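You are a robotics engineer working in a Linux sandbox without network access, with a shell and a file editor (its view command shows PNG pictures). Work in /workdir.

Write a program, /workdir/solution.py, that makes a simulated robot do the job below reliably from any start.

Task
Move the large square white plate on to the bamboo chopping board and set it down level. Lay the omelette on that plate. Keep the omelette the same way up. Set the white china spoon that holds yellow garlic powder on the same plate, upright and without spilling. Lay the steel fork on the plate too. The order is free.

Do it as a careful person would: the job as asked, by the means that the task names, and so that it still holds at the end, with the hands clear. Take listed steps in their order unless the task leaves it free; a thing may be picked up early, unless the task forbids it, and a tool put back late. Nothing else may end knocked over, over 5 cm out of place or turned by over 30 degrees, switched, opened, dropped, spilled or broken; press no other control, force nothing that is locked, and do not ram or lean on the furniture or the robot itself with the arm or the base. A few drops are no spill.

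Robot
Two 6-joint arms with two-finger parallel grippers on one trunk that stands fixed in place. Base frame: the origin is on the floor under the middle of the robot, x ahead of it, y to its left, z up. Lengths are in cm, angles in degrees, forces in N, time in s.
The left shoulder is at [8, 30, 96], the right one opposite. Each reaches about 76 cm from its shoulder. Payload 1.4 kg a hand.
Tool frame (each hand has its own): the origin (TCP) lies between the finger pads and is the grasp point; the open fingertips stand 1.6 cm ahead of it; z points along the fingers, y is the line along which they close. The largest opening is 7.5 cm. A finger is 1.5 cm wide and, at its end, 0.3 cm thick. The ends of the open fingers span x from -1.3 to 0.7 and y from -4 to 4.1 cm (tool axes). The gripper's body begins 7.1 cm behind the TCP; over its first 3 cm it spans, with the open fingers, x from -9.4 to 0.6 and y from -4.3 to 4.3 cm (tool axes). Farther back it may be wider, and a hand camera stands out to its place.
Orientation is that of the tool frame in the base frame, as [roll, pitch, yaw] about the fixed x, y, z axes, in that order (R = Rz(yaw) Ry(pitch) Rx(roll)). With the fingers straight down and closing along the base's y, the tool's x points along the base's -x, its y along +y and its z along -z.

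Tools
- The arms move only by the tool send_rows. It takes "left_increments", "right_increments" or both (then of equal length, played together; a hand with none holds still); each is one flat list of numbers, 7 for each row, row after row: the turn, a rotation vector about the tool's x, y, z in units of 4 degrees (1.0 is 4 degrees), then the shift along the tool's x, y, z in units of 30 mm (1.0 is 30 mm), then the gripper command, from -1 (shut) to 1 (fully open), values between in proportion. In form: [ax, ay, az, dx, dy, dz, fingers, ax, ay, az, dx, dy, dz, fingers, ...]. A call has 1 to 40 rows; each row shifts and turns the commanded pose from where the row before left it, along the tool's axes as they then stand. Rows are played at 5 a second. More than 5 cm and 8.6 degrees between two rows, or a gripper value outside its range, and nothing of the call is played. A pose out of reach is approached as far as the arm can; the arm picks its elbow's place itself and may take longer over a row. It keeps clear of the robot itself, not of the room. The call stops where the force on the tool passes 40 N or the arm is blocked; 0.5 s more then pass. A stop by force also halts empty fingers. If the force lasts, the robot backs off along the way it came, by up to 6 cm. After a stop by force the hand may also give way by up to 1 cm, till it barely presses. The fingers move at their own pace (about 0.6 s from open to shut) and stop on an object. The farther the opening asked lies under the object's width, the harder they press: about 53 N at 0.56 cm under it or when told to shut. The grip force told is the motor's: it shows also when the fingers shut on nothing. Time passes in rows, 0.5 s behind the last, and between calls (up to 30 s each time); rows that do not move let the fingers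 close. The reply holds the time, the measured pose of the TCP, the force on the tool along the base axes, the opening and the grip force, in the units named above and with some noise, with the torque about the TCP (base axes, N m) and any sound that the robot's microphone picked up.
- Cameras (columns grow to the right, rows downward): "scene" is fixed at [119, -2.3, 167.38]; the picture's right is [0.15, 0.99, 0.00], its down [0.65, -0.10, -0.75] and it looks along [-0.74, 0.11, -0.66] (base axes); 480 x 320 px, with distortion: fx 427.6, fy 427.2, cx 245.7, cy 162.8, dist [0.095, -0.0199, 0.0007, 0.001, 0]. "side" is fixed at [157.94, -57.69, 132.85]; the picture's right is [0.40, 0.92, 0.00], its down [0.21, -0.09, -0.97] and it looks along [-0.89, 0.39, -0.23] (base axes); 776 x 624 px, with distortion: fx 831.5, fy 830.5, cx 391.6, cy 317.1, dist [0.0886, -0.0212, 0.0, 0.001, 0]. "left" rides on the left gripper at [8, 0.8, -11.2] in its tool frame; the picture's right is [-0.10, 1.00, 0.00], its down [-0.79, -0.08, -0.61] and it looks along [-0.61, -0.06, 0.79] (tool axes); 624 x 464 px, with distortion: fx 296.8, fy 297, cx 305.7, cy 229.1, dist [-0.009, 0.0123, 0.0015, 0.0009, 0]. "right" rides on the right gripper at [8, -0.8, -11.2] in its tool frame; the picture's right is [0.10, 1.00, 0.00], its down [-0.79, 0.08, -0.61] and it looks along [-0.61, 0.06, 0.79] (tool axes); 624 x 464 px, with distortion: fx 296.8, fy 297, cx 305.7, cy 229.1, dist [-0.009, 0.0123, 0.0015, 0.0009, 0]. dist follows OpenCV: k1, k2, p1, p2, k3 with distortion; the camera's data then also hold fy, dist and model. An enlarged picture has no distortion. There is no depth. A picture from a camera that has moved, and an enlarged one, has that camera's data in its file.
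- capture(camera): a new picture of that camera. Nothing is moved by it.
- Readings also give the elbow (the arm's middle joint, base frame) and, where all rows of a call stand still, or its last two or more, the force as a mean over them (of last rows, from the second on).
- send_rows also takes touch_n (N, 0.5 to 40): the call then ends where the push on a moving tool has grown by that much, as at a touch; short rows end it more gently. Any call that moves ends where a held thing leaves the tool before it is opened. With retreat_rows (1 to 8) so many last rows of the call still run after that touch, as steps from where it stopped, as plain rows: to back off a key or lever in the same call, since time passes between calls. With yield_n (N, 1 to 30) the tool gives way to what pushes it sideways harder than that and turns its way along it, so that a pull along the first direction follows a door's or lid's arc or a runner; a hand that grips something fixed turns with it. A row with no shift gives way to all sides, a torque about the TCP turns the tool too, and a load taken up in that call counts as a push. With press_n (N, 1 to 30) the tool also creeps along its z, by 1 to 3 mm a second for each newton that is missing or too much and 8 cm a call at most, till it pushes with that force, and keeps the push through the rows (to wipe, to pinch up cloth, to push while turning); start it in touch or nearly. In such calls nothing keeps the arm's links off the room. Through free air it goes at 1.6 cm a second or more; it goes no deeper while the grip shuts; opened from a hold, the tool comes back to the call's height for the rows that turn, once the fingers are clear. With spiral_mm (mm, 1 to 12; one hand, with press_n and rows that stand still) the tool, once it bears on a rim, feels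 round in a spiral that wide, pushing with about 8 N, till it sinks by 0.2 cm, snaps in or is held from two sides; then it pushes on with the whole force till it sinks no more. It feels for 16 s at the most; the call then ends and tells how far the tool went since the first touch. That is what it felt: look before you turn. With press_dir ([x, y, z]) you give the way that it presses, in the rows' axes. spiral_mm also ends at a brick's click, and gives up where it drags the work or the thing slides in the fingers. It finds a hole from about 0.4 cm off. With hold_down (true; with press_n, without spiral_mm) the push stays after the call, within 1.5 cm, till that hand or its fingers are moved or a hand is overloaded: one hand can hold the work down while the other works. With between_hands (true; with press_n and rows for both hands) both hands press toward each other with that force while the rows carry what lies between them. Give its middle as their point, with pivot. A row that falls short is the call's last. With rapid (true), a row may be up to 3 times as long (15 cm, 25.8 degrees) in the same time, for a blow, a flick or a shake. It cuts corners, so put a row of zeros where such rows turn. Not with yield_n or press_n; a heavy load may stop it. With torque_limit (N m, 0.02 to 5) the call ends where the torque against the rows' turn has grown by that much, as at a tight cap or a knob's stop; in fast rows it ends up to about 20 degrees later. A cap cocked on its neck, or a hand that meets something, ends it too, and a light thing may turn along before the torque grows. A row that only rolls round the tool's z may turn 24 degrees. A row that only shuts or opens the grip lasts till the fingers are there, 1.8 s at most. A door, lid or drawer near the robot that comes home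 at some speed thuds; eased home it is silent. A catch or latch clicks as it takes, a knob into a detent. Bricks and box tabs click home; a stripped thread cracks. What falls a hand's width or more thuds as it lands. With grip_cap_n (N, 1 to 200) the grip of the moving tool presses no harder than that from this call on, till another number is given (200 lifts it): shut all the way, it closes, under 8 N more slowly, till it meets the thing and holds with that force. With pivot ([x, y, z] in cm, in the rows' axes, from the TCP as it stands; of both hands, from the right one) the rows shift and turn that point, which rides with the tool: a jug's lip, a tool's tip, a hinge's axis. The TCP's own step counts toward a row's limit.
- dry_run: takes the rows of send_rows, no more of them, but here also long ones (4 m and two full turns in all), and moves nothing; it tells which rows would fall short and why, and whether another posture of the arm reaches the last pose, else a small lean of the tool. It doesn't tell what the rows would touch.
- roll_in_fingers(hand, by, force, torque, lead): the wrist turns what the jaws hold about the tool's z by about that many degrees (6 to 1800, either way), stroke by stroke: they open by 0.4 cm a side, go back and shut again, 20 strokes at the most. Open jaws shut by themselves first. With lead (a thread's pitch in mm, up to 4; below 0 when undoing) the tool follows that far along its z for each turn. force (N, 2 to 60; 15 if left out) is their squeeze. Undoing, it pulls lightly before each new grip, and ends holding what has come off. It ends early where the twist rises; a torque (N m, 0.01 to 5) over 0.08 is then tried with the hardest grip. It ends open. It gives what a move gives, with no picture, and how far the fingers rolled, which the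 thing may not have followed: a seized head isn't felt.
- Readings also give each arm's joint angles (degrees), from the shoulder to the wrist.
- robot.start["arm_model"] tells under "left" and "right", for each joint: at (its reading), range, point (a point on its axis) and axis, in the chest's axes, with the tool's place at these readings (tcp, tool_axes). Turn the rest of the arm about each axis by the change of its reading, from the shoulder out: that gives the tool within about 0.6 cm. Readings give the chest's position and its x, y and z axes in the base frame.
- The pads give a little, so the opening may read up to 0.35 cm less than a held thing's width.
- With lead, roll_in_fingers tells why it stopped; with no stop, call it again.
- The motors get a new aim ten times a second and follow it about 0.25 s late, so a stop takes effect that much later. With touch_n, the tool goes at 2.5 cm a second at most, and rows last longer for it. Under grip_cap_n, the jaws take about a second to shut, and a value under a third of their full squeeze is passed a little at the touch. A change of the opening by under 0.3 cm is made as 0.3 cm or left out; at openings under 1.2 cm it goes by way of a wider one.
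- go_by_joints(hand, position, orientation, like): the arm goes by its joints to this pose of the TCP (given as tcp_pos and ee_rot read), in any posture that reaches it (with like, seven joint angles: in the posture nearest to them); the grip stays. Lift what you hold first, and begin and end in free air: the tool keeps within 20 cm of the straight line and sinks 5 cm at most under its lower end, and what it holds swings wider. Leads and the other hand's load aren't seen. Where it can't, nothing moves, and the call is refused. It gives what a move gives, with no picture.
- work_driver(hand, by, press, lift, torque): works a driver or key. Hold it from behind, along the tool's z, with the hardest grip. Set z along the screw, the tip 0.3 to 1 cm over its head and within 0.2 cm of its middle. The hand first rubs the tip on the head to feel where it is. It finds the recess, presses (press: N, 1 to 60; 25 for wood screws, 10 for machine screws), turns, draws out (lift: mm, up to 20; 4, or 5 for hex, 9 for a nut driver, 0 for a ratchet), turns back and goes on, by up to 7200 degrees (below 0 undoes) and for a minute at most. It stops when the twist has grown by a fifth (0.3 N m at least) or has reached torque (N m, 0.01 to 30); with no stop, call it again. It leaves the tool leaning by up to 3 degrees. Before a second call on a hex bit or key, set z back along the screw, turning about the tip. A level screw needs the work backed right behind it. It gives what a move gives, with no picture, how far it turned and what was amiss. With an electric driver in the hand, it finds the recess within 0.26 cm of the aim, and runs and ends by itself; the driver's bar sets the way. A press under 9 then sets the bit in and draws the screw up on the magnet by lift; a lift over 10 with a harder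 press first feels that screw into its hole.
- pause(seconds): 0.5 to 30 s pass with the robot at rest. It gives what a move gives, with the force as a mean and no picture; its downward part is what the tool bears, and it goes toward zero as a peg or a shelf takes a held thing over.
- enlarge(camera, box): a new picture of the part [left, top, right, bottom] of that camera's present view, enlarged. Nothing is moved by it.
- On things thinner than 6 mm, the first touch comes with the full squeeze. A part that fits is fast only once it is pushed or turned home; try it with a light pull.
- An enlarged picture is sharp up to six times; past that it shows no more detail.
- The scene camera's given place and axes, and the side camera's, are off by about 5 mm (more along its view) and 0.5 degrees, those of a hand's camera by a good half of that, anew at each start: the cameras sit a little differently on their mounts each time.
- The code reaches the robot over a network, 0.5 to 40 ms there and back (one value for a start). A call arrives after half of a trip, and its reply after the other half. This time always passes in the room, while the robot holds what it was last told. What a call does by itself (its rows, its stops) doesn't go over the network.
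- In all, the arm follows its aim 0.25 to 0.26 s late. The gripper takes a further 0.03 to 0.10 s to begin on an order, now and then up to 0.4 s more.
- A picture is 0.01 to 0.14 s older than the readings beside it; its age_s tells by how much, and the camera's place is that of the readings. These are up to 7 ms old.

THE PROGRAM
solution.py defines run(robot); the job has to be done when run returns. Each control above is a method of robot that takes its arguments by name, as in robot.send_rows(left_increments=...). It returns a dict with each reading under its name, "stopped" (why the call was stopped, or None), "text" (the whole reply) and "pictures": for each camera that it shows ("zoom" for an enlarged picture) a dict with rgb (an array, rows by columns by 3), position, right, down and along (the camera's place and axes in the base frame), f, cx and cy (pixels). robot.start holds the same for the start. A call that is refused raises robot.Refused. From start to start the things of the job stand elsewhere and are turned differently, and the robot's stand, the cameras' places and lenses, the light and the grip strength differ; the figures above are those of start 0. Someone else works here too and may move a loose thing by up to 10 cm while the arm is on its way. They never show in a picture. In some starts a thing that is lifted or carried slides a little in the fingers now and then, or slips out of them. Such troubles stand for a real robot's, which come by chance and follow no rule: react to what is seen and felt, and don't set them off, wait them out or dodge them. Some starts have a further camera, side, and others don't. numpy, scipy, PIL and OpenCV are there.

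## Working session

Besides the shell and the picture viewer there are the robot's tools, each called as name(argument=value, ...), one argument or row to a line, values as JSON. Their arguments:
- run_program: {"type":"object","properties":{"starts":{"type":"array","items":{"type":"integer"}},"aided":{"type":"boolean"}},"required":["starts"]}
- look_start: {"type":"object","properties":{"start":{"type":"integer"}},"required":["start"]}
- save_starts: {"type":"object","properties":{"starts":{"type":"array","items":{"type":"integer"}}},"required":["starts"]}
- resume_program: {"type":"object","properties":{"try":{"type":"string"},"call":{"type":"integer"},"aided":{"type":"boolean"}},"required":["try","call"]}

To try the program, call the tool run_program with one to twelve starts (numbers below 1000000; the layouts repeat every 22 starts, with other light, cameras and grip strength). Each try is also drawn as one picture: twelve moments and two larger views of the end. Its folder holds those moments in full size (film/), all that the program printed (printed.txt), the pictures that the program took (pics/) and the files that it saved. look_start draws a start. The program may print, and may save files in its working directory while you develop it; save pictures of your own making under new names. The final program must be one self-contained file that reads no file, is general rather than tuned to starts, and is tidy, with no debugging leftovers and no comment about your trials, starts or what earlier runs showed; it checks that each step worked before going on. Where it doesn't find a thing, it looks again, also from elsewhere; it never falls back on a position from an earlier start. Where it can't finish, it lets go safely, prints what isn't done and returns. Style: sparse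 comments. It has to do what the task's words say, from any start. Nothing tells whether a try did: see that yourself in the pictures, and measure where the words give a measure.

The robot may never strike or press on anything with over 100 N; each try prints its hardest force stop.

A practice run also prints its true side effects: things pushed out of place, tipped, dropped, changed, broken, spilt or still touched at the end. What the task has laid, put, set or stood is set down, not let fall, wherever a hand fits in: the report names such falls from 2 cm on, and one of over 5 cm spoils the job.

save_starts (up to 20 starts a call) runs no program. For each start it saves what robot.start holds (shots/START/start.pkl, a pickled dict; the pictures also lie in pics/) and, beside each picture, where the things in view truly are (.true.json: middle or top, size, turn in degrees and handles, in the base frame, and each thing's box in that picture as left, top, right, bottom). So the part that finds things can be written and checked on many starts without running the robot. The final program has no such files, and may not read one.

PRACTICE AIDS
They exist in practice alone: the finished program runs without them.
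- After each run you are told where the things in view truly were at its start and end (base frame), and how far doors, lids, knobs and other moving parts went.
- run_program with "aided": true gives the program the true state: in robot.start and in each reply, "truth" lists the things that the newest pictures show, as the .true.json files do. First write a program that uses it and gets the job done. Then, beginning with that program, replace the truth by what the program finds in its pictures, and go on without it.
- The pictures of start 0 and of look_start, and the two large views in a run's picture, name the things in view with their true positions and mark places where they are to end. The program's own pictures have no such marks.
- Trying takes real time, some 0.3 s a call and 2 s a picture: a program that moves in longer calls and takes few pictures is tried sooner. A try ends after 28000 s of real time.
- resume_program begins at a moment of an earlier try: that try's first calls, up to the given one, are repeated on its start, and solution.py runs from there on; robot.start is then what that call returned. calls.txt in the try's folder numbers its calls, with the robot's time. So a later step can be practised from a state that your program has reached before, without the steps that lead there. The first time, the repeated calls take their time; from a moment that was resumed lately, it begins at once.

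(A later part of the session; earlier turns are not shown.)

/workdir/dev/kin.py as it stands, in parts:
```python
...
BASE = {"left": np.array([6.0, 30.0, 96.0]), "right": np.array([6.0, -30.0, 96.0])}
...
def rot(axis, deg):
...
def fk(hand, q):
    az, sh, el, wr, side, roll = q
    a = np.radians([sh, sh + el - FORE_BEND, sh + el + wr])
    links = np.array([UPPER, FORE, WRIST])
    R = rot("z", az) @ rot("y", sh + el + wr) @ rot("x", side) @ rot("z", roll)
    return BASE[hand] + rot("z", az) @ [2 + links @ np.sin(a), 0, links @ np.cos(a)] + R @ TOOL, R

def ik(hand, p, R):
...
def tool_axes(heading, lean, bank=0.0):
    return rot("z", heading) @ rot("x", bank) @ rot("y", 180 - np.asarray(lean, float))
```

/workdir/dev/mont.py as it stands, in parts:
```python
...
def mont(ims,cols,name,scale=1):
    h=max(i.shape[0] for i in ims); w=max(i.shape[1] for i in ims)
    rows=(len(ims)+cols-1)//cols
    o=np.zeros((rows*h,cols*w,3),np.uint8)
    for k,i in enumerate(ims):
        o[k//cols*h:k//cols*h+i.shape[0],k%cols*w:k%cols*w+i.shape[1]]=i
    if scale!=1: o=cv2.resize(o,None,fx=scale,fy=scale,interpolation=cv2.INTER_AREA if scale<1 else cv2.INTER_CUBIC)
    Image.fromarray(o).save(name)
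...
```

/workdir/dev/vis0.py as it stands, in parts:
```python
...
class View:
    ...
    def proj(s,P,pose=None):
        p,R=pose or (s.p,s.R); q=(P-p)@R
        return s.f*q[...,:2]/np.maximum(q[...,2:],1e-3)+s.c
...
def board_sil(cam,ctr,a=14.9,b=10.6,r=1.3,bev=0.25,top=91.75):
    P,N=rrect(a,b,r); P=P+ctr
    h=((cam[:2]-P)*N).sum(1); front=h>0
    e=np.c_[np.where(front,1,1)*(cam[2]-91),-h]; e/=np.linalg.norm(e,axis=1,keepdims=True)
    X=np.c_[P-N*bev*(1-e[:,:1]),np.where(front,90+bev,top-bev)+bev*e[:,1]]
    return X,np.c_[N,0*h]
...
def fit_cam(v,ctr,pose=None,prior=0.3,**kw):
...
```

```bash
cd /workdir; cat > dev/v7.py <<'E'
import sys,pickle; sys.path.insert(0,'dev')
from kin import *; from mont import mont; from vis0 import *
np.set_printoptions(precision=2,suppress=True,linewidth=190)
ALL={}
for s in (0,2,4,12,19):
    d=pickle.load(open(f'runs/006_start{s}/log.pkl','rb')); ims=[]
    for e in d['log']:
        if 'pic' not in e: continue
        v=View(e['pic']); pose,r,(X,m,n)=fit_cam(v,np.array(d['B'][:2]))
        k=np.abs(r.fun[:-3])<1
        good=k.mean()>0.8 and np.median(np.abs(r.fun))<0.25 and np.abs(r.x[3:]).max()<3
        if good: ALL.setdefault((s,e['hand']),[]).append(dict(p=e['p'],R=e['R'],cp=e['cp'],cR=e['cR'],f=v.f,c=v.c,vp=v.p,vR=v.R,pose=pose,X=X[k],m=m[k],n=n[k],r=e['r']))
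        else: print(s,e['hand'],'bad',k.mean(),np.median(np.abs(r.fun)),r.x)
pickle.dump(ALL,open('dev/all.pkl','wb')); print({k:len(v) for k,v in ALL.items()})
E
python3 dev/v7.py
cat > dev/v8.py <<'E'
import sys,pickle; sys.path.insert(0,'dev')
from kin import *; from scipy.optimize import least_squares
np.set_printoptions(precision=2,suppress=True,linewidth=200)
ALL=pickle.load(open('dev/all.pkl','rb'))
def jac(hand,q):
    p,R=fk(hand,q); J=[]
    for i in range(6):
        d=np.zeros(6); d[i]=0.01; p2,R2=fk(hand,q+d); J.append(np.r_[(p2-p)/0.01,Rotation.from_matrix(R2@R.T).as_rotvec()/0.01])
    return np.array(J).T
def torques(hand,q):
    # link masses: upper, fore, wrist, gripper
    def U(q):
        a=np.radians([q[1],q[1]+q[2]-13.76,q[1]+q[2]+q[3]]); z=np.cumsum(np.array([26.4,25.22,7.4])*np.cos(a)); p,R=fk(hand,q)
        return 9.81/100*(1.47*z[0]/2+0.98*(z[0]+z[1])/2+0.47*(z[1]+z[2])/2+0.4*z[2]+0.75*((p+R@[-4.2,0,-10.5])[2]-96))
    return np.array([-(U(q+0.01*np.eye(6)[i])-U(q))/np.radians(0.01) for i in range(6)])
def prep(key):
    hand=key[1]
    for e in ALL[key]:
        q=ik(hand,e['p'],e['R']); e['q']=q; e['dq']=ik(hand,e['cp'],e['cR'])-q; e['tau']=torques(hand,q); e['J']=jac(hand,q)
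        # information matrix of the pose error (at the TCP, world axes)
        def res(x):
            Q=Rotation.from_rotvec(x[3:]).as_matrix(); p=e['p']+x[:3]+Q@(e['vp']-e['p']); R=Q@e['vR']; c=(e['X']-p)@R
            return ((e['f']*c[:,:2]/c[:,2:]+e['c']-e['m'])*e['n']).sum(1)
        r=least_squares(res,np.zeros(6)); e['x']=r.x
        C=np.linalg.inv(r.jac.T@r.jac)*1.5**2+np.diag([.03]*3+[.001]*3)**2
        e['W']=np.linalg.cholesky(np.linalg.inv(C)).T; e['sd']=np.sqrt(np.diag(C))
def design(e,hand,parts):
    J,R=e['J'],e['R']; Z=np.zeros((3,3)); o={}
    sk=lambda v:np.array([[0,-v[2],v[1]],[v[2],0,-v[0]],[-v[1],v[0],0]])
    o['j']=J; o['t']=np.r_[R,Z]; o['tr']=np.r_[Z,R]*0.01745; o['b']=np.r_[np.eye(3),Z]; o['br']=np.r_[-sk(e['p']-BASE[hand]),np.eye(3)][:,:2]*0.01745
    o['s']=(J*e['tau'])[:,1:5]; o['f']=J*np.sign(e['dq']); o['g']=(J*np.tanh(e['tau']/0.1))[:,1:5]; o['sc']=J*e['q']/100
    return np.concatenate([o[k] for k in parts],1),[o[k].shape[1] for k in parts]
if __name__=='__main__':
  for k in ALL: prep(k)
  pickle.dump(ALL,open('dev/all2.pkl','wb'))
  for parts in (['j','t','tr'],['j','t','tr','b'],['j','t','tr','s'],['j','t','tr','f'],['j','t','tr','b','br'],['j','t','tr','b','s'],['j','t','tr','b','s','f'],['j','t','tr','b','sc']):
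    print(parts); chi=[]
    for k in ALL:
        A=np.concatenate([e['W']@design(e,k[1],parts)[0] for e in ALL[k]]); b=np.concatenate([e['W']@e['x'] for e in ALL[k]])
        x=np.linalg.solve(A.T@A+np.eye(A.shape[1])*0.5,A.T@b); chi.append(np.sqrt(((A@x-b)**2).sum()/(len(b)-len(x))))
        if len(parts)==7 or parts==['j','t','tr','b','s','f']: print('  ',k,*np.split(x,np.cumsum(design(ALL[k][0],k[1],parts)[1])[:-1]))
    print('   chi',np.array(chi))
E
python3 dev/v8.py
```

```text
0 left bad 0.9230769230769231 0.16840410356232255 [  0.22  -0.1    0.1   -4.48 -11.31   2.41]
0 right bad 0.9074074074074074 0.2042340177749068 [  0.08   0.03   0.13   5.82 -13.89  -0.97]
0 right bad 0.8037974683544303 0.32484600480115294 [ 0.06 -0.    0.    0.59 -5.   -1.15]
0 right bad 0.8633093525179856 0.25875853523946973 [ 0.11 -0.01 -0.02 -0.78 -3.44 -3.99]
0 right bad 0.875968992248062 0.14572507206578383 [ 0.07  0.02  0.07  3.3  -8.28 -1.07]
0 right bad 0.8307692307692308 0.1917402305708459 [ 0.11 -0.02 -0.08 -3.01 -2.56 -5.09]
0 right bad 0.80625 0.2920832299110864 [ 0.07 -0.01 -0.01 -0.28 -4.95 -3.5 ]
0 right bad 0.8145695364238411 0.23015629427923479 [ 0.1  -0.01 -0.02 -1.03 -4.38 -6.11]
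0 right bad 0.8879310344827587 0.12729458829404341 [ 0.09  0.02  0.07  4.3  -3.31 -3.88]
0 right bad 0.7655172413793103 0.3349486479906101 [ 0.04 -0.02 -0.03 -1.02 -1.62 -0.83]
0 right bad 0.9296875 0.18806051536194382 [  0.08   0.02   0.11   3.65 -15.64  -4.55]
0 right bad 0.8372093023255814 0.23651191656643453 [ 0.04  0.03  0.05  1.64 -6.84 -1.8 ]
0 right bad 0.8424242424242424 0.22795273004302127 [ 0.11  0.01  0.02  0.58 -6.59 -2.11]
0 right bad 0.9565217391304348 0.1446146847356943 [  0.13   0.06   0.14   8.93 -10.13  -3.72]
0 right bad 0.9133858267716536 0.1403191599504717 [ 0.06  0.02  0.02  0.78 -4.49 -0.38]
0 right bad 0.8701298701298701 0.2749789365960644 [ 0.14  0.01 -0.02 -0.06 -5.82 -6.99]
0 right bad 0.8421052631578947 0.21308350271959065 [ 0.11 -0.01 -0.07 -2.92 -5.36 -5.45]
2 right bad 0.9016393442622951 0.17985999621433607 [ 0.06  0.07  0.03  1.13 -5.4  -1.58]
2 right bad 0.7697841726618705 0.2854230452064588 [ 0.04  0.06  0.01  0.49 -3.46 -1.34]
2 right bad 0.8625 0.24331174731111993 [-0.01  0.06  0.03  1.4  -3.3  -0.37]
2 right bad 0.6578947368421053 0.4151666089347475 [-0.1   0.1  -0.02  0.81 -1.48  3.59]
2 right bad 0.7515151515151515 0.2614042937999401 [ 0.01  0.05  0.07  3.44 -5.74 -3.11]
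2 right bad 0.8616352201257862 0.30538385697270176 [ 0.06  0.06  0.07  3.55 -5.52 -6.3 ]
2 right bad 0.83125 0.28106378550885935 [ 0.07  0.05  0.09  5.01 -7.59 -6.65]
2 right bad 0.9148936170212766 0.13993317482698547 [ -1.14   0.53   0.34  -0.01  -0.01 474.14]
2 right bad 0.841726618705036 0.2633727237071639 [ 0.13  0.07  0.06  2.42 -9.45 -5.15]
2 right bad 0.7666666666666667 0.44060064495760876 [ 0.11  0.1   0.16  7.6  -3.35 -6.64]
2 right bad 0.8857142857142857 0.18598680533028739 [ 0.14  0.06  0.01  0.86 -4.45 -9.96]
4 right bad 0.9076923076923077 0.2600290085833123 [  0.15  -0.09   0.13   3.   -11.32  -3.64]
4 right bad 0.9017857142857143 0.250691099813125 [ 0.21 -0.1   0.17  6.01 -2.24 -8.53]
4 right bad 0.8153846153846154 0.24028360719334282 [ 0.12  0.18  0.07  5.72 -1.2  -0.52]
4 right bad 0.7428571428571429 0.23936610179379691 [0.07 0.27 0.05 9.52 2.43 3.08]
4 right bad 0.7936507936507936 0.2515052957832272 [ 0.22  0.19  0.1  10.65  0.18 -7.6 ]
4 right bad 0.7647058823529411 0.3616358608309323 [-0.09  0.13  0.06  6.49 -3.41 12.14]
4 right bad 0.8040540540540541 0.21723075830334193 [ 0.12 -0.13  0.06  0.49 -6.02 -5.85]
4 right bad 0.7 0.48574457194360776 [  0.13  -0.04   0.07   2.75   6.46 -10.36]
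4 right bad 0.8181818181818182 0.33669132460874585 [ -0.14   0.06   0.01  -1.01 -13.16  16.31]
4 right bad 0.7428571428571429 0.3080583936290875 [-0.24  0.3   0.01 10.22 -0.71 21.97]
4 right bad 0.9259259259259259 0.14155926560459003 [ 0.08 -0.04  0.09  0.28 -4.85  1.36]
4 right bad 0.6979166666666666 0.4733939046243896 [-0.23  0.17 -0.01  3.18 -0.89 21.73]
4 right bad 0.68 0.5798415136098876 [ 0.13  0.02 -0.13 -3.59 -3.45 -3.67]
4 right bad 0.7659574468085106 0.3699900872599762 [-0.14  0.06  0.15  8.18  0.59  7.17]
4 right bad 0.7142857142857143 0.3572136093320279 [-0.04  0.09  0.05  3.39  5.37  0.25]
4 right bad 0.6857142857142857 0.5719571975864098 [ 0.1   0.09  0.04  4.62 10.07 -7.34]
4 right bad 0.8395061728395061 0.2511354843732107 [ 0.05  0.13  0.    4.42  5.84 -0.03]
4 right bad 0.875 0.22187229964352018 [ 0.04 -0.19  0.03  4.85  3.47 -8.98]
4 right bad 0.625 0.6281036030840618 [-0.08  0.23  0.2  17.08  4.1   0.88]
4 right bad 0.7586206896551724 0.33582384026732315 [ 0.02  0.21 -0.15  0.13  0.3   5.16]
4 right bad 0.6842105263157895 0.5414411882249155 [-0.26 -0.06 -0.16  0.94 13.08 -1.01]
12 right bad 0.86 0.246546962696536 [ 0.09 -0.    0.01  0.82 -6.63 -1.36]
12 right bad 0.8561151079136691 0.273906742631258 [ 0.11 -0.01  0.    0.56 -5.93 -2.69]
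12 right bad 0.8589743589743589 0.26470810551972546 [ 0.02 -0.03 -0.05 -1.54  0.81 -0.26]
12 right bad 0.8489208633093526 0.20459307040752295 [ 0.1  -0.03 -0.07 -2.34 -2.71 -3.03]
12 right bad 0.8609271523178808 0.26194044179096176 [ 0.08 -0.02 -0.02 -0.28 -4.54 -1.95]
12 right bad 0.823943661971831 0.2633528757841654 [ 0.08 -0.02 -0.04 -1.08 -3.53 -1.4 ]
12 right bad 0.9477611940298507 0.11808514506873158 [ 0.11  0.03  0.06  3.53 -4.56 -2.32]
12 right bad 0.8402777777777778 0.28521905781712503 [ 0.12 -0.01 -0.01 -0.32 -3.97 -2.22]
12 right bad 0.8590604026845637 0.2707445117869818 [ 0.15 -0.    0.02  0.16 -4.69 -2.97]
12 right bad 0.9328358208955224 0.1590341823030353 [  0.11   0.02   0.12   4.69 -11.04  -1.09]
12 right bad 0.6944444444444444 0.46222234262674233 [-0.11  0.15 -0.08 -5.38 -5.57 12.49]
12 right bad 0.7373737373737373 0.3895734263401459 [-0.02  0.08 -0.06 -1.93 -1.69  4.93]
19 right bad 0.673469387755102 0.5027954446557578 [ 0.05 -0.01 -0.02  0.12 -2.83 -1.71]
19 right bad 0.8289473684210527 0.26737680293416904 [ 0.03 -0.01 -0.02  0.   -2.43 -0.64]
19 right bad 0.6631578947368421 0.6137078634096571 [ 0.08 -0.04 -0.27 -1.94  5.66 -4.37]
19 right bad 0.7814569536423841 0.3738118141014454 [ 0.11  0.01  0.01  1.83 -6.38 -5.94]
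19 right bad 0.8333333333333334 0.24067890451800864 [  0.13   0.01   0.04   3.58 -10.35  -7.59]
19 right bad 0.8849557522123894 0.2632992529896606 [ 0.06 -0.02 -0.03 -0.44 -4.73 -2.89]
19 right bad 0.7692307692307693 0.18040890958646658 [ 0.12 -0.01 -0.07 -3.42 -3.1  -8.11]
19 right bad 0.7671232876712328 0.2751394091800156 [ 0.11  0.   -0.01  0.06 -4.38 -3.81]
19 right bad 0.7682119205298014 0.36470327697762356 [ 0.11  0.01  0.    0.67 -5.04 -3.39]
19 right bad 0.9491525423728814 0.1387763096772731 [ 0.14  0.05  0.09  6.33 -3.73 -6.35]
19 right bad 0.9 0.22308811417350521 [ 0.16  0.05  0.12  8.73 -4.08 -8.69]
19 right bad 0.84472049689441 0.31532029000390027 [ 0.17  0.01  0.03  2.33 -7.73 -8.13]
19 right bad 0.8805970149253731 0.20197031693289447 [ 0.13  0.06  0.17  8.72 -7.49 -3.5 ]
19 right bad 0.8823529411764706 0.24968227974635648 [ 0.1   0.01  0.04  0.94 -7.09 -1.53]
{(0, 'left'): 21, (0, 'right'): 6, (2, 'left'): 22, (2, 'right'): 5, (4, 'left'): 22, (4, 'right'): 1, (12, 'left'): 22, (12, 'right'): 10, (19, 'left'): 22, (19, 'right'): 8}
['j', 't', 'tr']
   chi [3.13 3.16 5.15 4.66 1.92  nan 3.11 4.67 1.82 3.57]
['j', 't', 'tr', 'b']
   chi [1.69 2.76 2.33 1.4  1.6   nan 1.87 1.88 1.51 3.41]
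['j', 't', 'tr', 's']
   chi [2.22 2.93 4.77 4.33 1.72  nan 2.95 1.99 1.78 3.57]
['j', 't', 'tr', 'f']
   chi [3.03 2.86 4.59 2.99 1.73  nan 2.61 3.87 1.48 3.41]
['j', 't', 'tr', 'b', 'br']
   chi [1.4  2.86 1.49 1.49 1.42  nan 1.36 1.91 1.39 3.4 ]
['j', 't', 'tr', 'b', 's']
   chi [1.48 2.41 2.2  1.39 1.31  nan 1.7  1.6  1.34 3.55]
['j', 't', 'tr', 'b', 's', 'f']
   (0, 'left') [-0.5  -0.93 -1.1  -2.77 -1.34  0.93] [-0.26 -0.23 -0.4 ] [ 0.11 -0.15  0.94] [-0.99 -0.25 -0.68] [ 0.07  0.12  0.18 -0.27] [-0.12  0.   -0.    0.03 -0.06 -0.04]
   (0, 'right') [-0.26 -0.7  -1.12 -0.66  2.03  0.42] [-0.58 -0.18  0.47] [-0.33  0.23  0.44] [-1.85  0.03  0.01] [ 0.06 -0.03  1.4   2.  ] [-0.15  0.04  0.1   0.32 -0.08  0.09]
   (2, 'left') [ 0.79 -0.6  -0.93  4.78  2.42 -0.84] [ 0.09 -0.09 -0.52] [ 0.03 -0.23 -0.83] [ 2.04 -0.02 -1.09] [ 0.06  0.17 -0.09 -0.78] [-0.12 -0.03 -0.05 -0.01 -0.1   0.  ]
   (2, 'right') [-0.82 -0.19  0.44  2.67 -1.3  -0.6 ] [-0.05  0.03 -0.16] [ 0.05 -0.54 -0.6 ] [1.44 0.34 0.26] [0.07 0.12 0.98 1.69] [-0.28 -0.19  0.09 -0.01  0.13  0.11]
   (4, 'left') [ 0.55 -1.01 -0.19  0.15  2.17 -2.93] [-0.16 -0.58 -0.15] [-0.11 -0.24 -2.89] [ 0.29  0.49 -0.52] [ 0.07  0.06 -0.03 -0.16] [-0.11 -0.02 -0.02 -0.01 -0.02  0.01]
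   (4, 'right') [ 0.71 -0.02 -0.04 -0.24  0.26 -0.42] [-0.34  0.62 -0.23] [ 0.99 -0.05 -0.47] [-0.57  0.14 -0.45] [-0.15 -0.25 -0.25 -0.05] [ 0.71  0.02 -0.04  0.24  0.26  0.42]
   (12, 'left') [-0.92 -0.34  0.29  1.29 -2.8  -0.4 ] [-0.39  0.14 -0.42] [-0.18 -0.37 -0.41] [ 1.12 -0.38 -0.34] [ 0.04  0.06  0.29 -0.56] [-0.12 -0.01 -0.04  0.03 -0.03 -0.03]
   (12, 'right') [-0.12 -0.22  0.66 -1.24  0.25  1.03] [ 0.02  0.03 -0.35] [ 0.4  -0.28  1.03] [-1.02  0.2  -0.37] [-0.   -0.13 -0.72  0.94] [-0.13  0.01 -0.07 -0.14  0.04 -0.07]
   (19, 'left') [ 0.53 -0.23 -0.41  0.95  2.06 -1.08] [ 0.15 -0.19 -0.33] [-0.26 -0.69 -1.06] [ 0.49  0.32 -0.33] [0.06 0.01 0.26 0.94] [-0.15 -0.06 -0.02  0.   -0.    0.  ]
   (19, 'right') [-0.13 -0.13  1.34  0.63  1.2   0.66] [-0.2  -0.07 -0.09] [ 0.82 -0.37  0.67] [-0.6   0.33 -0.24] [ 0.03 -0.27 -0.9   0.06] [-0.2  -0.07 -0.18 -0.22 -0.08 -0.27]
   chi [1.24 2.52 1.99 0.87 1.07  nan 1.47 0.99 1.07 3.21]
['j', 't', 'tr', 'b', 'sc']
   chi [1.43 2.71 2.14 1.53 1.24  nan 1.68 1.59 1.26 3.65]/workdir/dev/v8.py:40: RuntimeWarning: invalid value encountered in sqrt
  x=np.linalg.solve(A.T@A+np.eye(A.shape[1])*0.5,A.T@b); chi.append(np.sqrt(((A@x-b)**2).sum()/(len(b)-len(x))))
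```

```bash
cd /workdir; cat > dev/v9.py <<'E'
import sys,pickle; sys.path.insert(0,'dev')
from kin import *; from mont import mont; from vis0 import *
ims=[]
for s in (0,4):
    d=pickle.load(open(f'runs/006_start{s}/log.pkl','rb'))
    for e in [e for e in d['log'] if e['hand']=='right' and 'pic' in e][::5][:4]:
        v=View(e['pic']); pose,r,(X,m,n)=fit_cam(v,np.array(d['B'][:2]))
        im=v.rgb.copy()
        for u in m: cv2.circle(im,tuple(int(a) for a in u),2,(255,0,0),-1)
        for u in v.proj(board_sil(v.p,np.array(d['B'][:2]))[0]): cv2.circle(im,tuple(int(np.clip(a,-99,9999)) for a in u),1,(0,0,255),-1)
        ims.append(im)
mont(ims,4,'viz/a.png',0.62)
E
python3 dev/v9.py
```

```text
(no output)
```

View /workdir/viz/a.png

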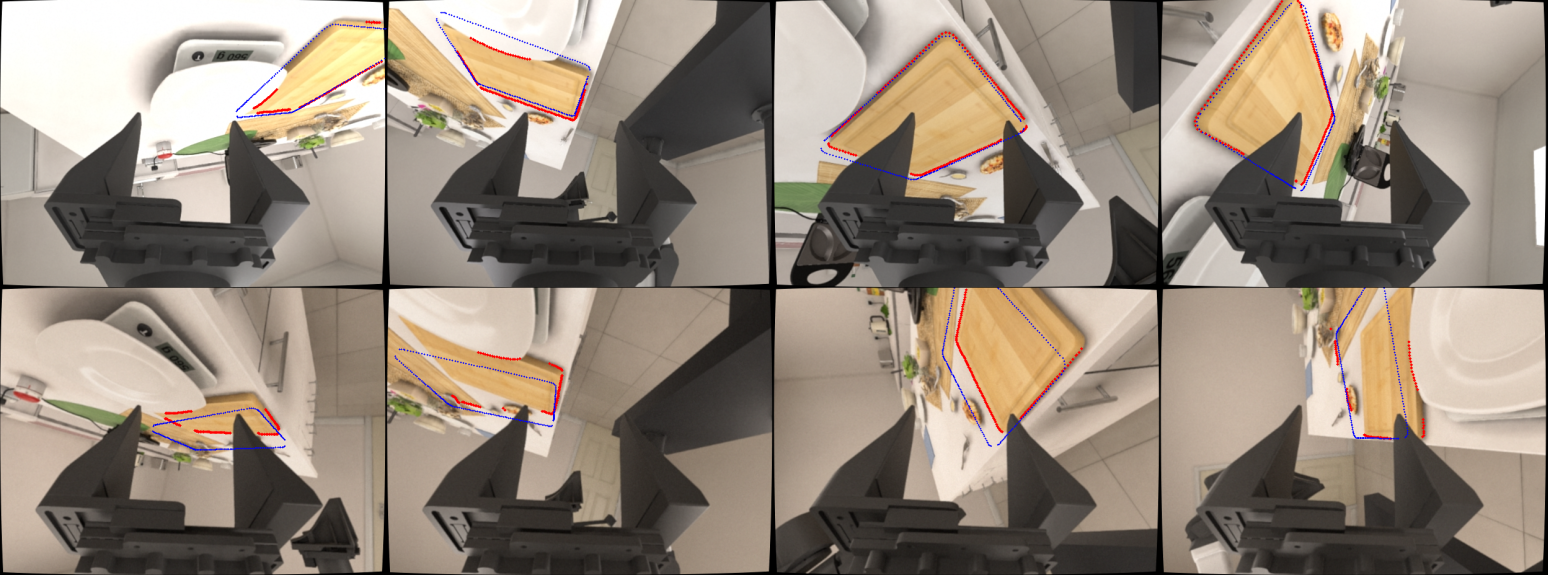

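```bash
cd /workdir; cat > dev/v10.py <<'E'
import sys,pickle; sys.path.insert(0,'dev')
from kin import *; from v8 import design
np.set_printoptions(precision=2,suppress=True,linewidth=200)
ALL=pickle.load(open('dev/all2.pkl','rb'))
K=[k for k in ALL if k[1]=='left']
def des(e,hand,parts):
    J=e['J']; o=[]
    for p in parts:
        if p=='jr': A=J.copy(); A[:3]=0; A=A[:,[0,3,4,5]]
        elif p=='jn':
            N=np.r_[-np.linalg.solve(J[:3,:3],J[:3,3:]),np.eye(3)]; A=J@N
        elif p=='jw': A=J[:,3:]
        elif p=='f1': A=design(e,hand,['f'])[0][:,:1]
        elif p=='ba': A=np.r_[rot('z',e['q'][0]),np.zeros((3,3))]
        else: A=design(e,hand,[p])[0]
        o.append(A)
    return np.concatenate(o,1),[a.shape[1] for a in o]
def fit(k,parts,show=False):
    E=ALL[k]; As=[e['W']@des(e,k[1],parts)[0] for e in E]; bs=[e['W']@e['x'] for e in E]; w=np.ones(len(E))
    for it in range(5):
        A=np.concatenate([a*x for a,x in zip(As,w)]); b=np.concatenate([a*x for a,x in zip(bs,w)])
        x=np.linalg.solve(A.T@A+np.eye(A.shape[1])*0.3,A.T@b); c=np.array([np.sqrt(((a@x-b)**2).mean()) for a,b in zip(As,bs)]); w=1/np.sqrt(1+(c/2/np.median(c))**4)
    if show: print('  ',k,*np.split(x,np.cumsum(des(E[0],k[1],parts)[1])[:-1]))
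    return np.median(c)
if __name__=='__main__':
  for parts in (['j','t','tr'],['j','t','tr','b'],['j','t','tr','ba'],['j','t','tr','jr'],['j','t','tr','jn'],['j','t','tr','b','f1'],['j','t','tr','jr','f1'],['j','t','tr','b','f1','br'],['j','t','tr','b','f1','s'],['j','t','tr','b','f1','jr'],['j','t','tr','b','f1','br','s'],['j','t','tr','b','f1','br','s','g']):
    print(parts,np.array([fit(k,parts,len(parts)>=7) for k in K]))
  for e in ALL[(2,'left')]: print(e['q'].round(0),e['x'][:3],np.degrees(e['x'][3:]@rot('z',e['q'][0])),e['sd'][:3])
E
python3 dev/v10.py
```

```text
['j', 't', 'tr'] [2.65 4.34 1.67 2.88 1.46]
['j', 't', 'tr', 'b'] [1.45 1.91 1.4  1.68 1.18]
['j', 't', 'tr', 'ba'] [1.82 3.99 1.69 2.77 1.5 ]
['j', 't', 'tr', 'jr'] [1.92 4.01 1.67 2.78 1.45]
['j', 't', 'tr', 'jn'] [2.14 4.01 1.58 2.94 1.34]
['j', 't', 'tr', 'b', 'f1'] [1.28 1.7  1.04 1.42 1.02]
['j', 't', 'tr', 'jr', 'f1'] [2.   2.87 1.4  2.03 1.18]
['j', 't', 'tr', 'b', 'f1', 'br'] [0.72 0.75 0.69 0.71 0.68]
['j', 't', 'tr', 'b', 'f1', 's'] [1.08 1.89 0.89 1.3  0.92]
['j', 't', 'tr', 'b', 'f1', 'jr'] [0.83 1.52 0.95 1.28 0.87]
   (0, 'left') [-0.34  0.13 -0.22 -3.18 -1.21  0.96] [-0.31 -0.21 -0.05] [ 0.24 -0.02  0.98] [-1.21 -0.25 -0.3 ] [-0.15] [ 0.04 -1.01] [0.05 0.   0.35 1.44]
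   (2, 'left') [ 1.17  0.22  1.24  3.92  2.69 -0.8 ] [ 0.02 -0.06 -0.17] [ 0.28  0.12 -0.8 ] [ 1.82 -0.08 -0.54] [-0.15] [ 0.56 -1.29] [ 0.06 -0.09  0.33  1.35]
   (4, 'left') [ 0.66 -0.34  0.03  0.09  2.26 -2.91] [-0.19 -0.58  0.1 ] [-0.07 -0.18 -2.86] [ 0.25  0.45 -0.43] [-0.11] [ 0.08 -0.92] [0.08 0.02 0.38 1.51]
   (12, 'left') [-0.75  0.66  1.3   1.07 -2.54 -0.41] [-0.45  0.17 -0.2 ] [-0.02 -0.15 -0.42] [ 0.99 -0.35 -0.29] [-0.15] [-0.13 -1.35] [ 0.05 -0.09  0.4   0.85]
   (19, 'left') [ 0.61  0.3   0.67  0.34  2.07 -1.08] [ 0.14 -0.12 -0.2 ] [-0.04 -0.62 -1.07] [ 0.4   0.26 -0.05] [-0.15] [ 0.13 -0.79] [ 0.06 -0.08  0.42  1.68]
['j', 't', 'tr', 'b', 'f1', 'br', 's'] [0.62 0.58 0.63 0.54 0.52]
   (0, 'left') [-0.35  0.04 -0.06 -1.98 -1.21  0.95] [-0.3  -0.21 -0.02] [ 0.24 -0.01  0.97] [-1.21 -0.25 -0.27] [-0.14] [ 0.02 -1.02] [ 0.05 -0.    0.39  0.5 ] [ 0.04 -0.06 -1.25  0.17]
   (2, 'left') [ 1.17  0.11  0.61  2.    2.69 -0.8 ] [ 0.02 -0.06 -0.17] [ 0.28  0.12 -0.8 ] [ 1.82 -0.08 -0.55] [-0.15] [ 0.56 -1.29] [ 0.06 -0.09  0.32  1.18] [0.11 0.61 1.93 0.03]
   (4, 'left') [ 0.66 -0.17  0.09  0.8   2.26 -2.91] [-0.19 -0.58  0.11] [-0.07 -0.18 -2.86] [ 0.25  0.45 -0.4 ] [-0.11] [ 0.08 -0.92] [ 0.08 -0.    0.44  1.11] [-0.17  0.09 -0.76  0.07]
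   (12, 'left') [-0.79  0.37  0.69  1.06 -2.55 -0.42] [-0.46  0.17 -0.18] [-0.03 -0.16 -0.43] [ 0.95 -0.31 -0.26] [-0.15] [-0.14 -1.31] [ 0.04 -0.11  0.47 -0.28] [ 0.37  0.69 -0.07  0.22]
   (19, 'left') [ 0.6   0.13  0.42  0.17  2.06 -1.09] [ 0.13 -0.11 -0.2 ] [-0.04 -0.63 -1.08] [ 0.41  0.26 -0.04] [-0.15] [ 0.13 -0.81] [ 0.07 -0.1   0.44  1.16] [0.13 0.42 0.14 0.1 ]
['j', 't', 'tr', 'b', 'f1', 'br', 's', 'g'] [0.65 0.6  0.64 0.49 0.51]
[ -4. -16.  89.  78.  -4. -17.] [-0.29 -0.48 -1.05] [-2.79  3.92  1.2 ] [0.08 0.12 0.19]
[-23. -13. 102.  66.  13.  -5.] [-0.11  0.39 -0.88] [-2.2   4.66  1.56] [0.07 0.1  0.1 ]
[-18. -10.  96.  56.   5.   3.] [-0.32  0.05 -1.33] [-2.36  4.56  0.57] [0.06 0.09 0.1 ]
[-32. -12.  94.  72. -11.   7.] [-0.18  0.55 -1.21] [-2.46  4.28  1.45] [0.05 0.09 0.12]
[-29.   5.  73.  74.  -1.  19.] [-0.22  0.45 -1.22] [-2.16  4.77  1.14] [0.08 0.11 0.11]
[-9. -1. 81. 75. 23. 26.] [-0.33 -0.15 -0.8 ] [-2.19  5.01  1.24] [0.08 0.08 0.13]
[-18. -13.  96.  70.  13.  30.] [-0.28  0.16 -1.01] [-2.21  4.88  1.51] [0.05 0.06 0.13]
[-13.   8.  82.  67.  16.  45.] [-0.3   0.12 -0.85] [-2.08  5.15  1.24] [0.07 0.05 0.09]
[ 18. -25. 106.  65.  21.  43.] [-0.19 -0.96 -0.99] [-2.66  4.69  0.73] [0.09 0.1  0.17]
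[33. -3. 86. 79. 29. 50.] [ 0.08 -1.14 -0.23] [-2.88  5.07  1.37] [0.13 0.13 0.2 ]
[43. -1. 92. 73. 21. 46.] [ 0.07 -1.59 -0.17] [-3.16  5.03  1.88] [0.41 0.52 0.75]
[-16. -18. 100.  67. -24. -14.] [-0.19 -0.09 -1.35] [-2.6   3.52  0.9 ] [0.11 0.13 0.29]
[-28. -13. 105.  58.  -6. -32.] [-0.08  0.51 -1.21] [-2.26  4.19  1.1 ] [0.04 0.09 0.06]
[-28.  -6. 103.  68. -20. -46.] [-0.17  0.33 -0.86] [-2.37  3.67  1.61] [0.05 0.09 0.07]
[-51.   7.  79.  76. -34. -62.] [ 0.32  1.14 -1.44] [-2.16  3.85  1.4 ] [0.05 0.09 0.08]
[-34.  23.  65.  76. -10. -65.] [ 0.03  0.81 -0.96] [-2.2   4.22  1.67] [0.04 0.08 0.11]
[-14.   6.  82.  80.   4. -94.] [ 0.07  0.06 -0.57] [-2.12  4.31  2.02] [0.08 0.14 0.13]
[-15.  -6.  89.  82.   2. -91.] [ 0.06  0.12 -0.67] [-2.36  4.06  2.2 ] [0.07 0.16 0.14]
[-36.  12.  67.  83.  -2. -22.] [-0.02  0.84 -0.91] [-2.4   4.49  1.87] [0.05 0.15 0.07]
[-44.  10.  79.  68.  -7. -17.] [ 0.19  1.14 -1.28] [-2.3   4.75  1.49] [0.05 0.13 0.07]
[-16.   9.  76.  80.  -7. -16.] [-0.3  -0.13 -0.61] [-2.25  4.25  1.77] [0.05 0.1  0.11]
[-27.  -5. 110.  36.  -3.   7.] [-0.02  0.66 -1.54] [-2.24  4.64  0.81] [0.04 0.05 0.06]
```

```bash
cd /workdir; cat > dev/v11.py <<'E'
import sys,pickle; sys.path.insert(0,'dev')
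from kin import *; from v10 import *
own=['j','t','tr','b','br']; 
for shared in (['s','f1'],['s','f','g']):
    A=[];b=[]
    for i,k in enumerate(K):
        for e in ALL[k]:
            D=des(e,'left',own)[0]; row=np.zeros((6,17*len(K))); row[:,17*i:17*i+17]=D
            a=e['W']@np.c_[row,des(e,'left',shared)[0]]; A.append(a); b.append(e['W']@e['x'])
    w=np.ones(len(A))
    for it in range(5):
        AA=np.concatenate([a*x for a,x in zip(A,w)]); bb=np.concatenate([a*x for a,x in zip(b,w)])
        x=np.linalg.solve(AA.T@AA+np.eye(AA.shape[1])*0.3,AA.T@bb); c=np.array([np.sqrt(((a@x-y)**2).mean()) for a,y in zip(A,b)]); w=1/np.sqrt(1+(c/2/np.median(c))**4)
    print(shared,np.median(c),x[17*len(K):]); X=x[:17*len(K)].reshape(-1,17); print(X)
    if shared==['s','f1']: S=x[17*len(K):]; X0=X
sd=np.array([1,1,1,3,3,3,.3,.3,.3,.3,.3,.3,1.5,1,.7,.7,.7]); mu=np.zeros(17); mu[16]=-1
import v8
def work(p,hd,ln):
    R=tool_axes(hd,ln); q=ik('left',np.array(p,float),R); return dict(p=np.array(p,float),R=R,q=q,dq=0*q,tau=v8.torques('left',q),J=v8.jac('left',q))
Wk=[work(*a) for a in (([46,33,92],22,10),([38,43,92],-90,0),([60,47,92],45,38),([50,12,94],-20,20),([46,55,92],106,10))]
rng=np.random.default_rng(0)
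for n in (2,3,4,5,6,8):
    errs=[]
    for i,k in enumerate(K):
      for rep in range(6):
        E=ALL[k]; Q=np.array([e['q'] for e in E])*[1.5,1,1,1,1,.5]; sel=[rng.integers(len(E))]
        while len(sel)<n: sel.append(np.linalg.norm(Q[:,None]-Q[sel],axis=2).min(1).argmax())
        A=np.concatenate([E[j]['W']@des(E[j],'left',own)[0] for j in sel]); b=np.concatenate([E[j]['W']@(E[j]['x']-des(E[j],'left',['s','f1'])[0]@S) for j in sel])
        x=mu+np.linalg.solve(A.T@A+np.diag(1/sd**2),A.T@(b-A@mu))
        errs.append([(des(e,'left',own)[0]@(x-X0[i]))[:3] for e in Wk])
    print(n,np.sqrt((np.array(errs)**2).mean(0)).ravel())
for k in [(0,'left'),(2,'left'),(4,'left')]:
    E=ALL[k]; d=np.array([np.r_[b['dq']*np.sign(b['q']-a['q']),np.abs(b['q']-a['q'])] for a,b in zip(E,E[1:])])
    print(k,'lag',np.array([d[d[:,6+j]>3,j].mean() for j in range(6)]),np.array([d[d[:,6+j]>3,j].std() for j in range(6)]),'mean',np.mean([e['dq'] for e in E],0))
E
python3 dev/v11.py
```

```text
['s', 'f1'] 0.588778364851276 [ 0.06 -0.06  0.39  1.39 -0.14]
[[-0.35 -0.04  0.43 -3.38 -1.2   0.96 -0.31 -0.21 -0.09  0.23 -0.01  0.97 -1.18 -0.26 -0.26  0.03 -0.99]
 [ 1.17  0.25  0.98  3.98  2.69 -0.8   0.02 -0.05 -0.14  0.27  0.1  -0.8   1.81 -0.08 -0.55  0.56 -1.28]
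 [ 0.63 -0.15  0.41  0.06  2.24 -2.92 -0.21 -0.58  0.03 -0.06 -0.18 -2.88  0.22  0.47 -0.49  0.1  -0.9 ]
 [-0.72  0.51  1.28  1.12 -2.5  -0.4  -0.44  0.17 -0.1  -0.02 -0.15 -0.41  1.04 -0.36 -0.22 -0.17 -1.41]
 [ 0.61  0.3   0.47  0.42  2.07 -1.08  0.14 -0.12 -0.22 -0.04 -0.59 -1.07  0.4   0.26 -0.11  0.14 -0.74]]
['s', 'f', 'g'] 0.5273483413868907 [ 0.06 -0.08  0.4   0.52 -0.15 -0.02 -0.01 -0.01 -0.03 -0.02  0.14  0.73 -0.13  0.11]
[[-0.36 -0.17 -0.07 -3.41 -1.24  0.96 -0.3  -0.21 -0.06  0.23  0.01  0.97 -1.2  -0.25 -0.17 -0.01 -0.99]
 [ 1.14  0.1   0.37  4.03  2.68 -0.81  0.01 -0.05 -0.14  0.25  0.13 -0.81  1.79 -0.06 -0.54  0.54 -1.27]
 [ 0.64 -0.29 -0.2   0.13  2.23 -2.91 -0.21 -0.58  0.05 -0.04 -0.18 -2.87  0.2   0.46 -0.44  0.09 -0.91]
 [-0.75  0.37  0.74  1.11 -2.54 -0.41 -0.45  0.16 -0.1  -0.02 -0.1  -0.42  1.03 -0.35 -0.2  -0.22 -1.44]
 [ 0.59  0.14 -0.11  0.5   2.07 -1.09  0.14 -0.12 -0.23 -0.05 -0.56 -1.08  0.42  0.28 -0.12  0.12 -0.78]]
2 [0.12 0.16 0.13 0.25 0.24 0.16 0.17 0.21 0.16 0.13 0.19 0.08 0.27 0.29 0.22]
3 [0.1  0.11 0.08 0.16 0.13 0.1  0.17 0.18 0.13 0.08 0.06 0.08 0.19 0.24 0.13]
4 [0.09 0.12 0.05 0.13 0.16 0.06 0.17 0.16 0.09 0.07 0.06 0.07 0.19 0.21 0.08]
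5 [0.12 0.06 0.04 0.13 0.11 0.05 0.17 0.08 0.08 0.07 0.06 0.07 0.17 0.13 0.06]
6 [0.06 0.04 0.04 0.13 0.1  0.04 0.06 0.08 0.08 0.05 0.04 0.05 0.07 0.09 0.06]
8 [0.07 0.03 0.03 0.08 0.06 0.04 0.08 0.06 0.05 0.03 0.03 0.04 0.07 0.07 0.04]
(0, 'left') lag [0.19 0.36 0.34 0.24 0.33 0.31] [0.17 0.3  0.3  0.31 0.26 0.2 ] mean [ 0.06 -0.05  0.03 -0.02  0.04  0.1 ]
(2, 'left') lag [0.18 0.4  0.42 0.27 0.38 0.31] [0.1  0.18 0.22 0.18 0.21 0.11] mean [ 0.01  0.03 -0.08 -0.04  0.05 -0.02]
(4, 'left') lag [0.25 0.47 0.48 0.36 0.42 0.22] [0.17 0.3  0.25 0.21 0.15 0.26] mean [-0.12 -0.03 -0.06 -0.06 -0.07 -0.11]
```

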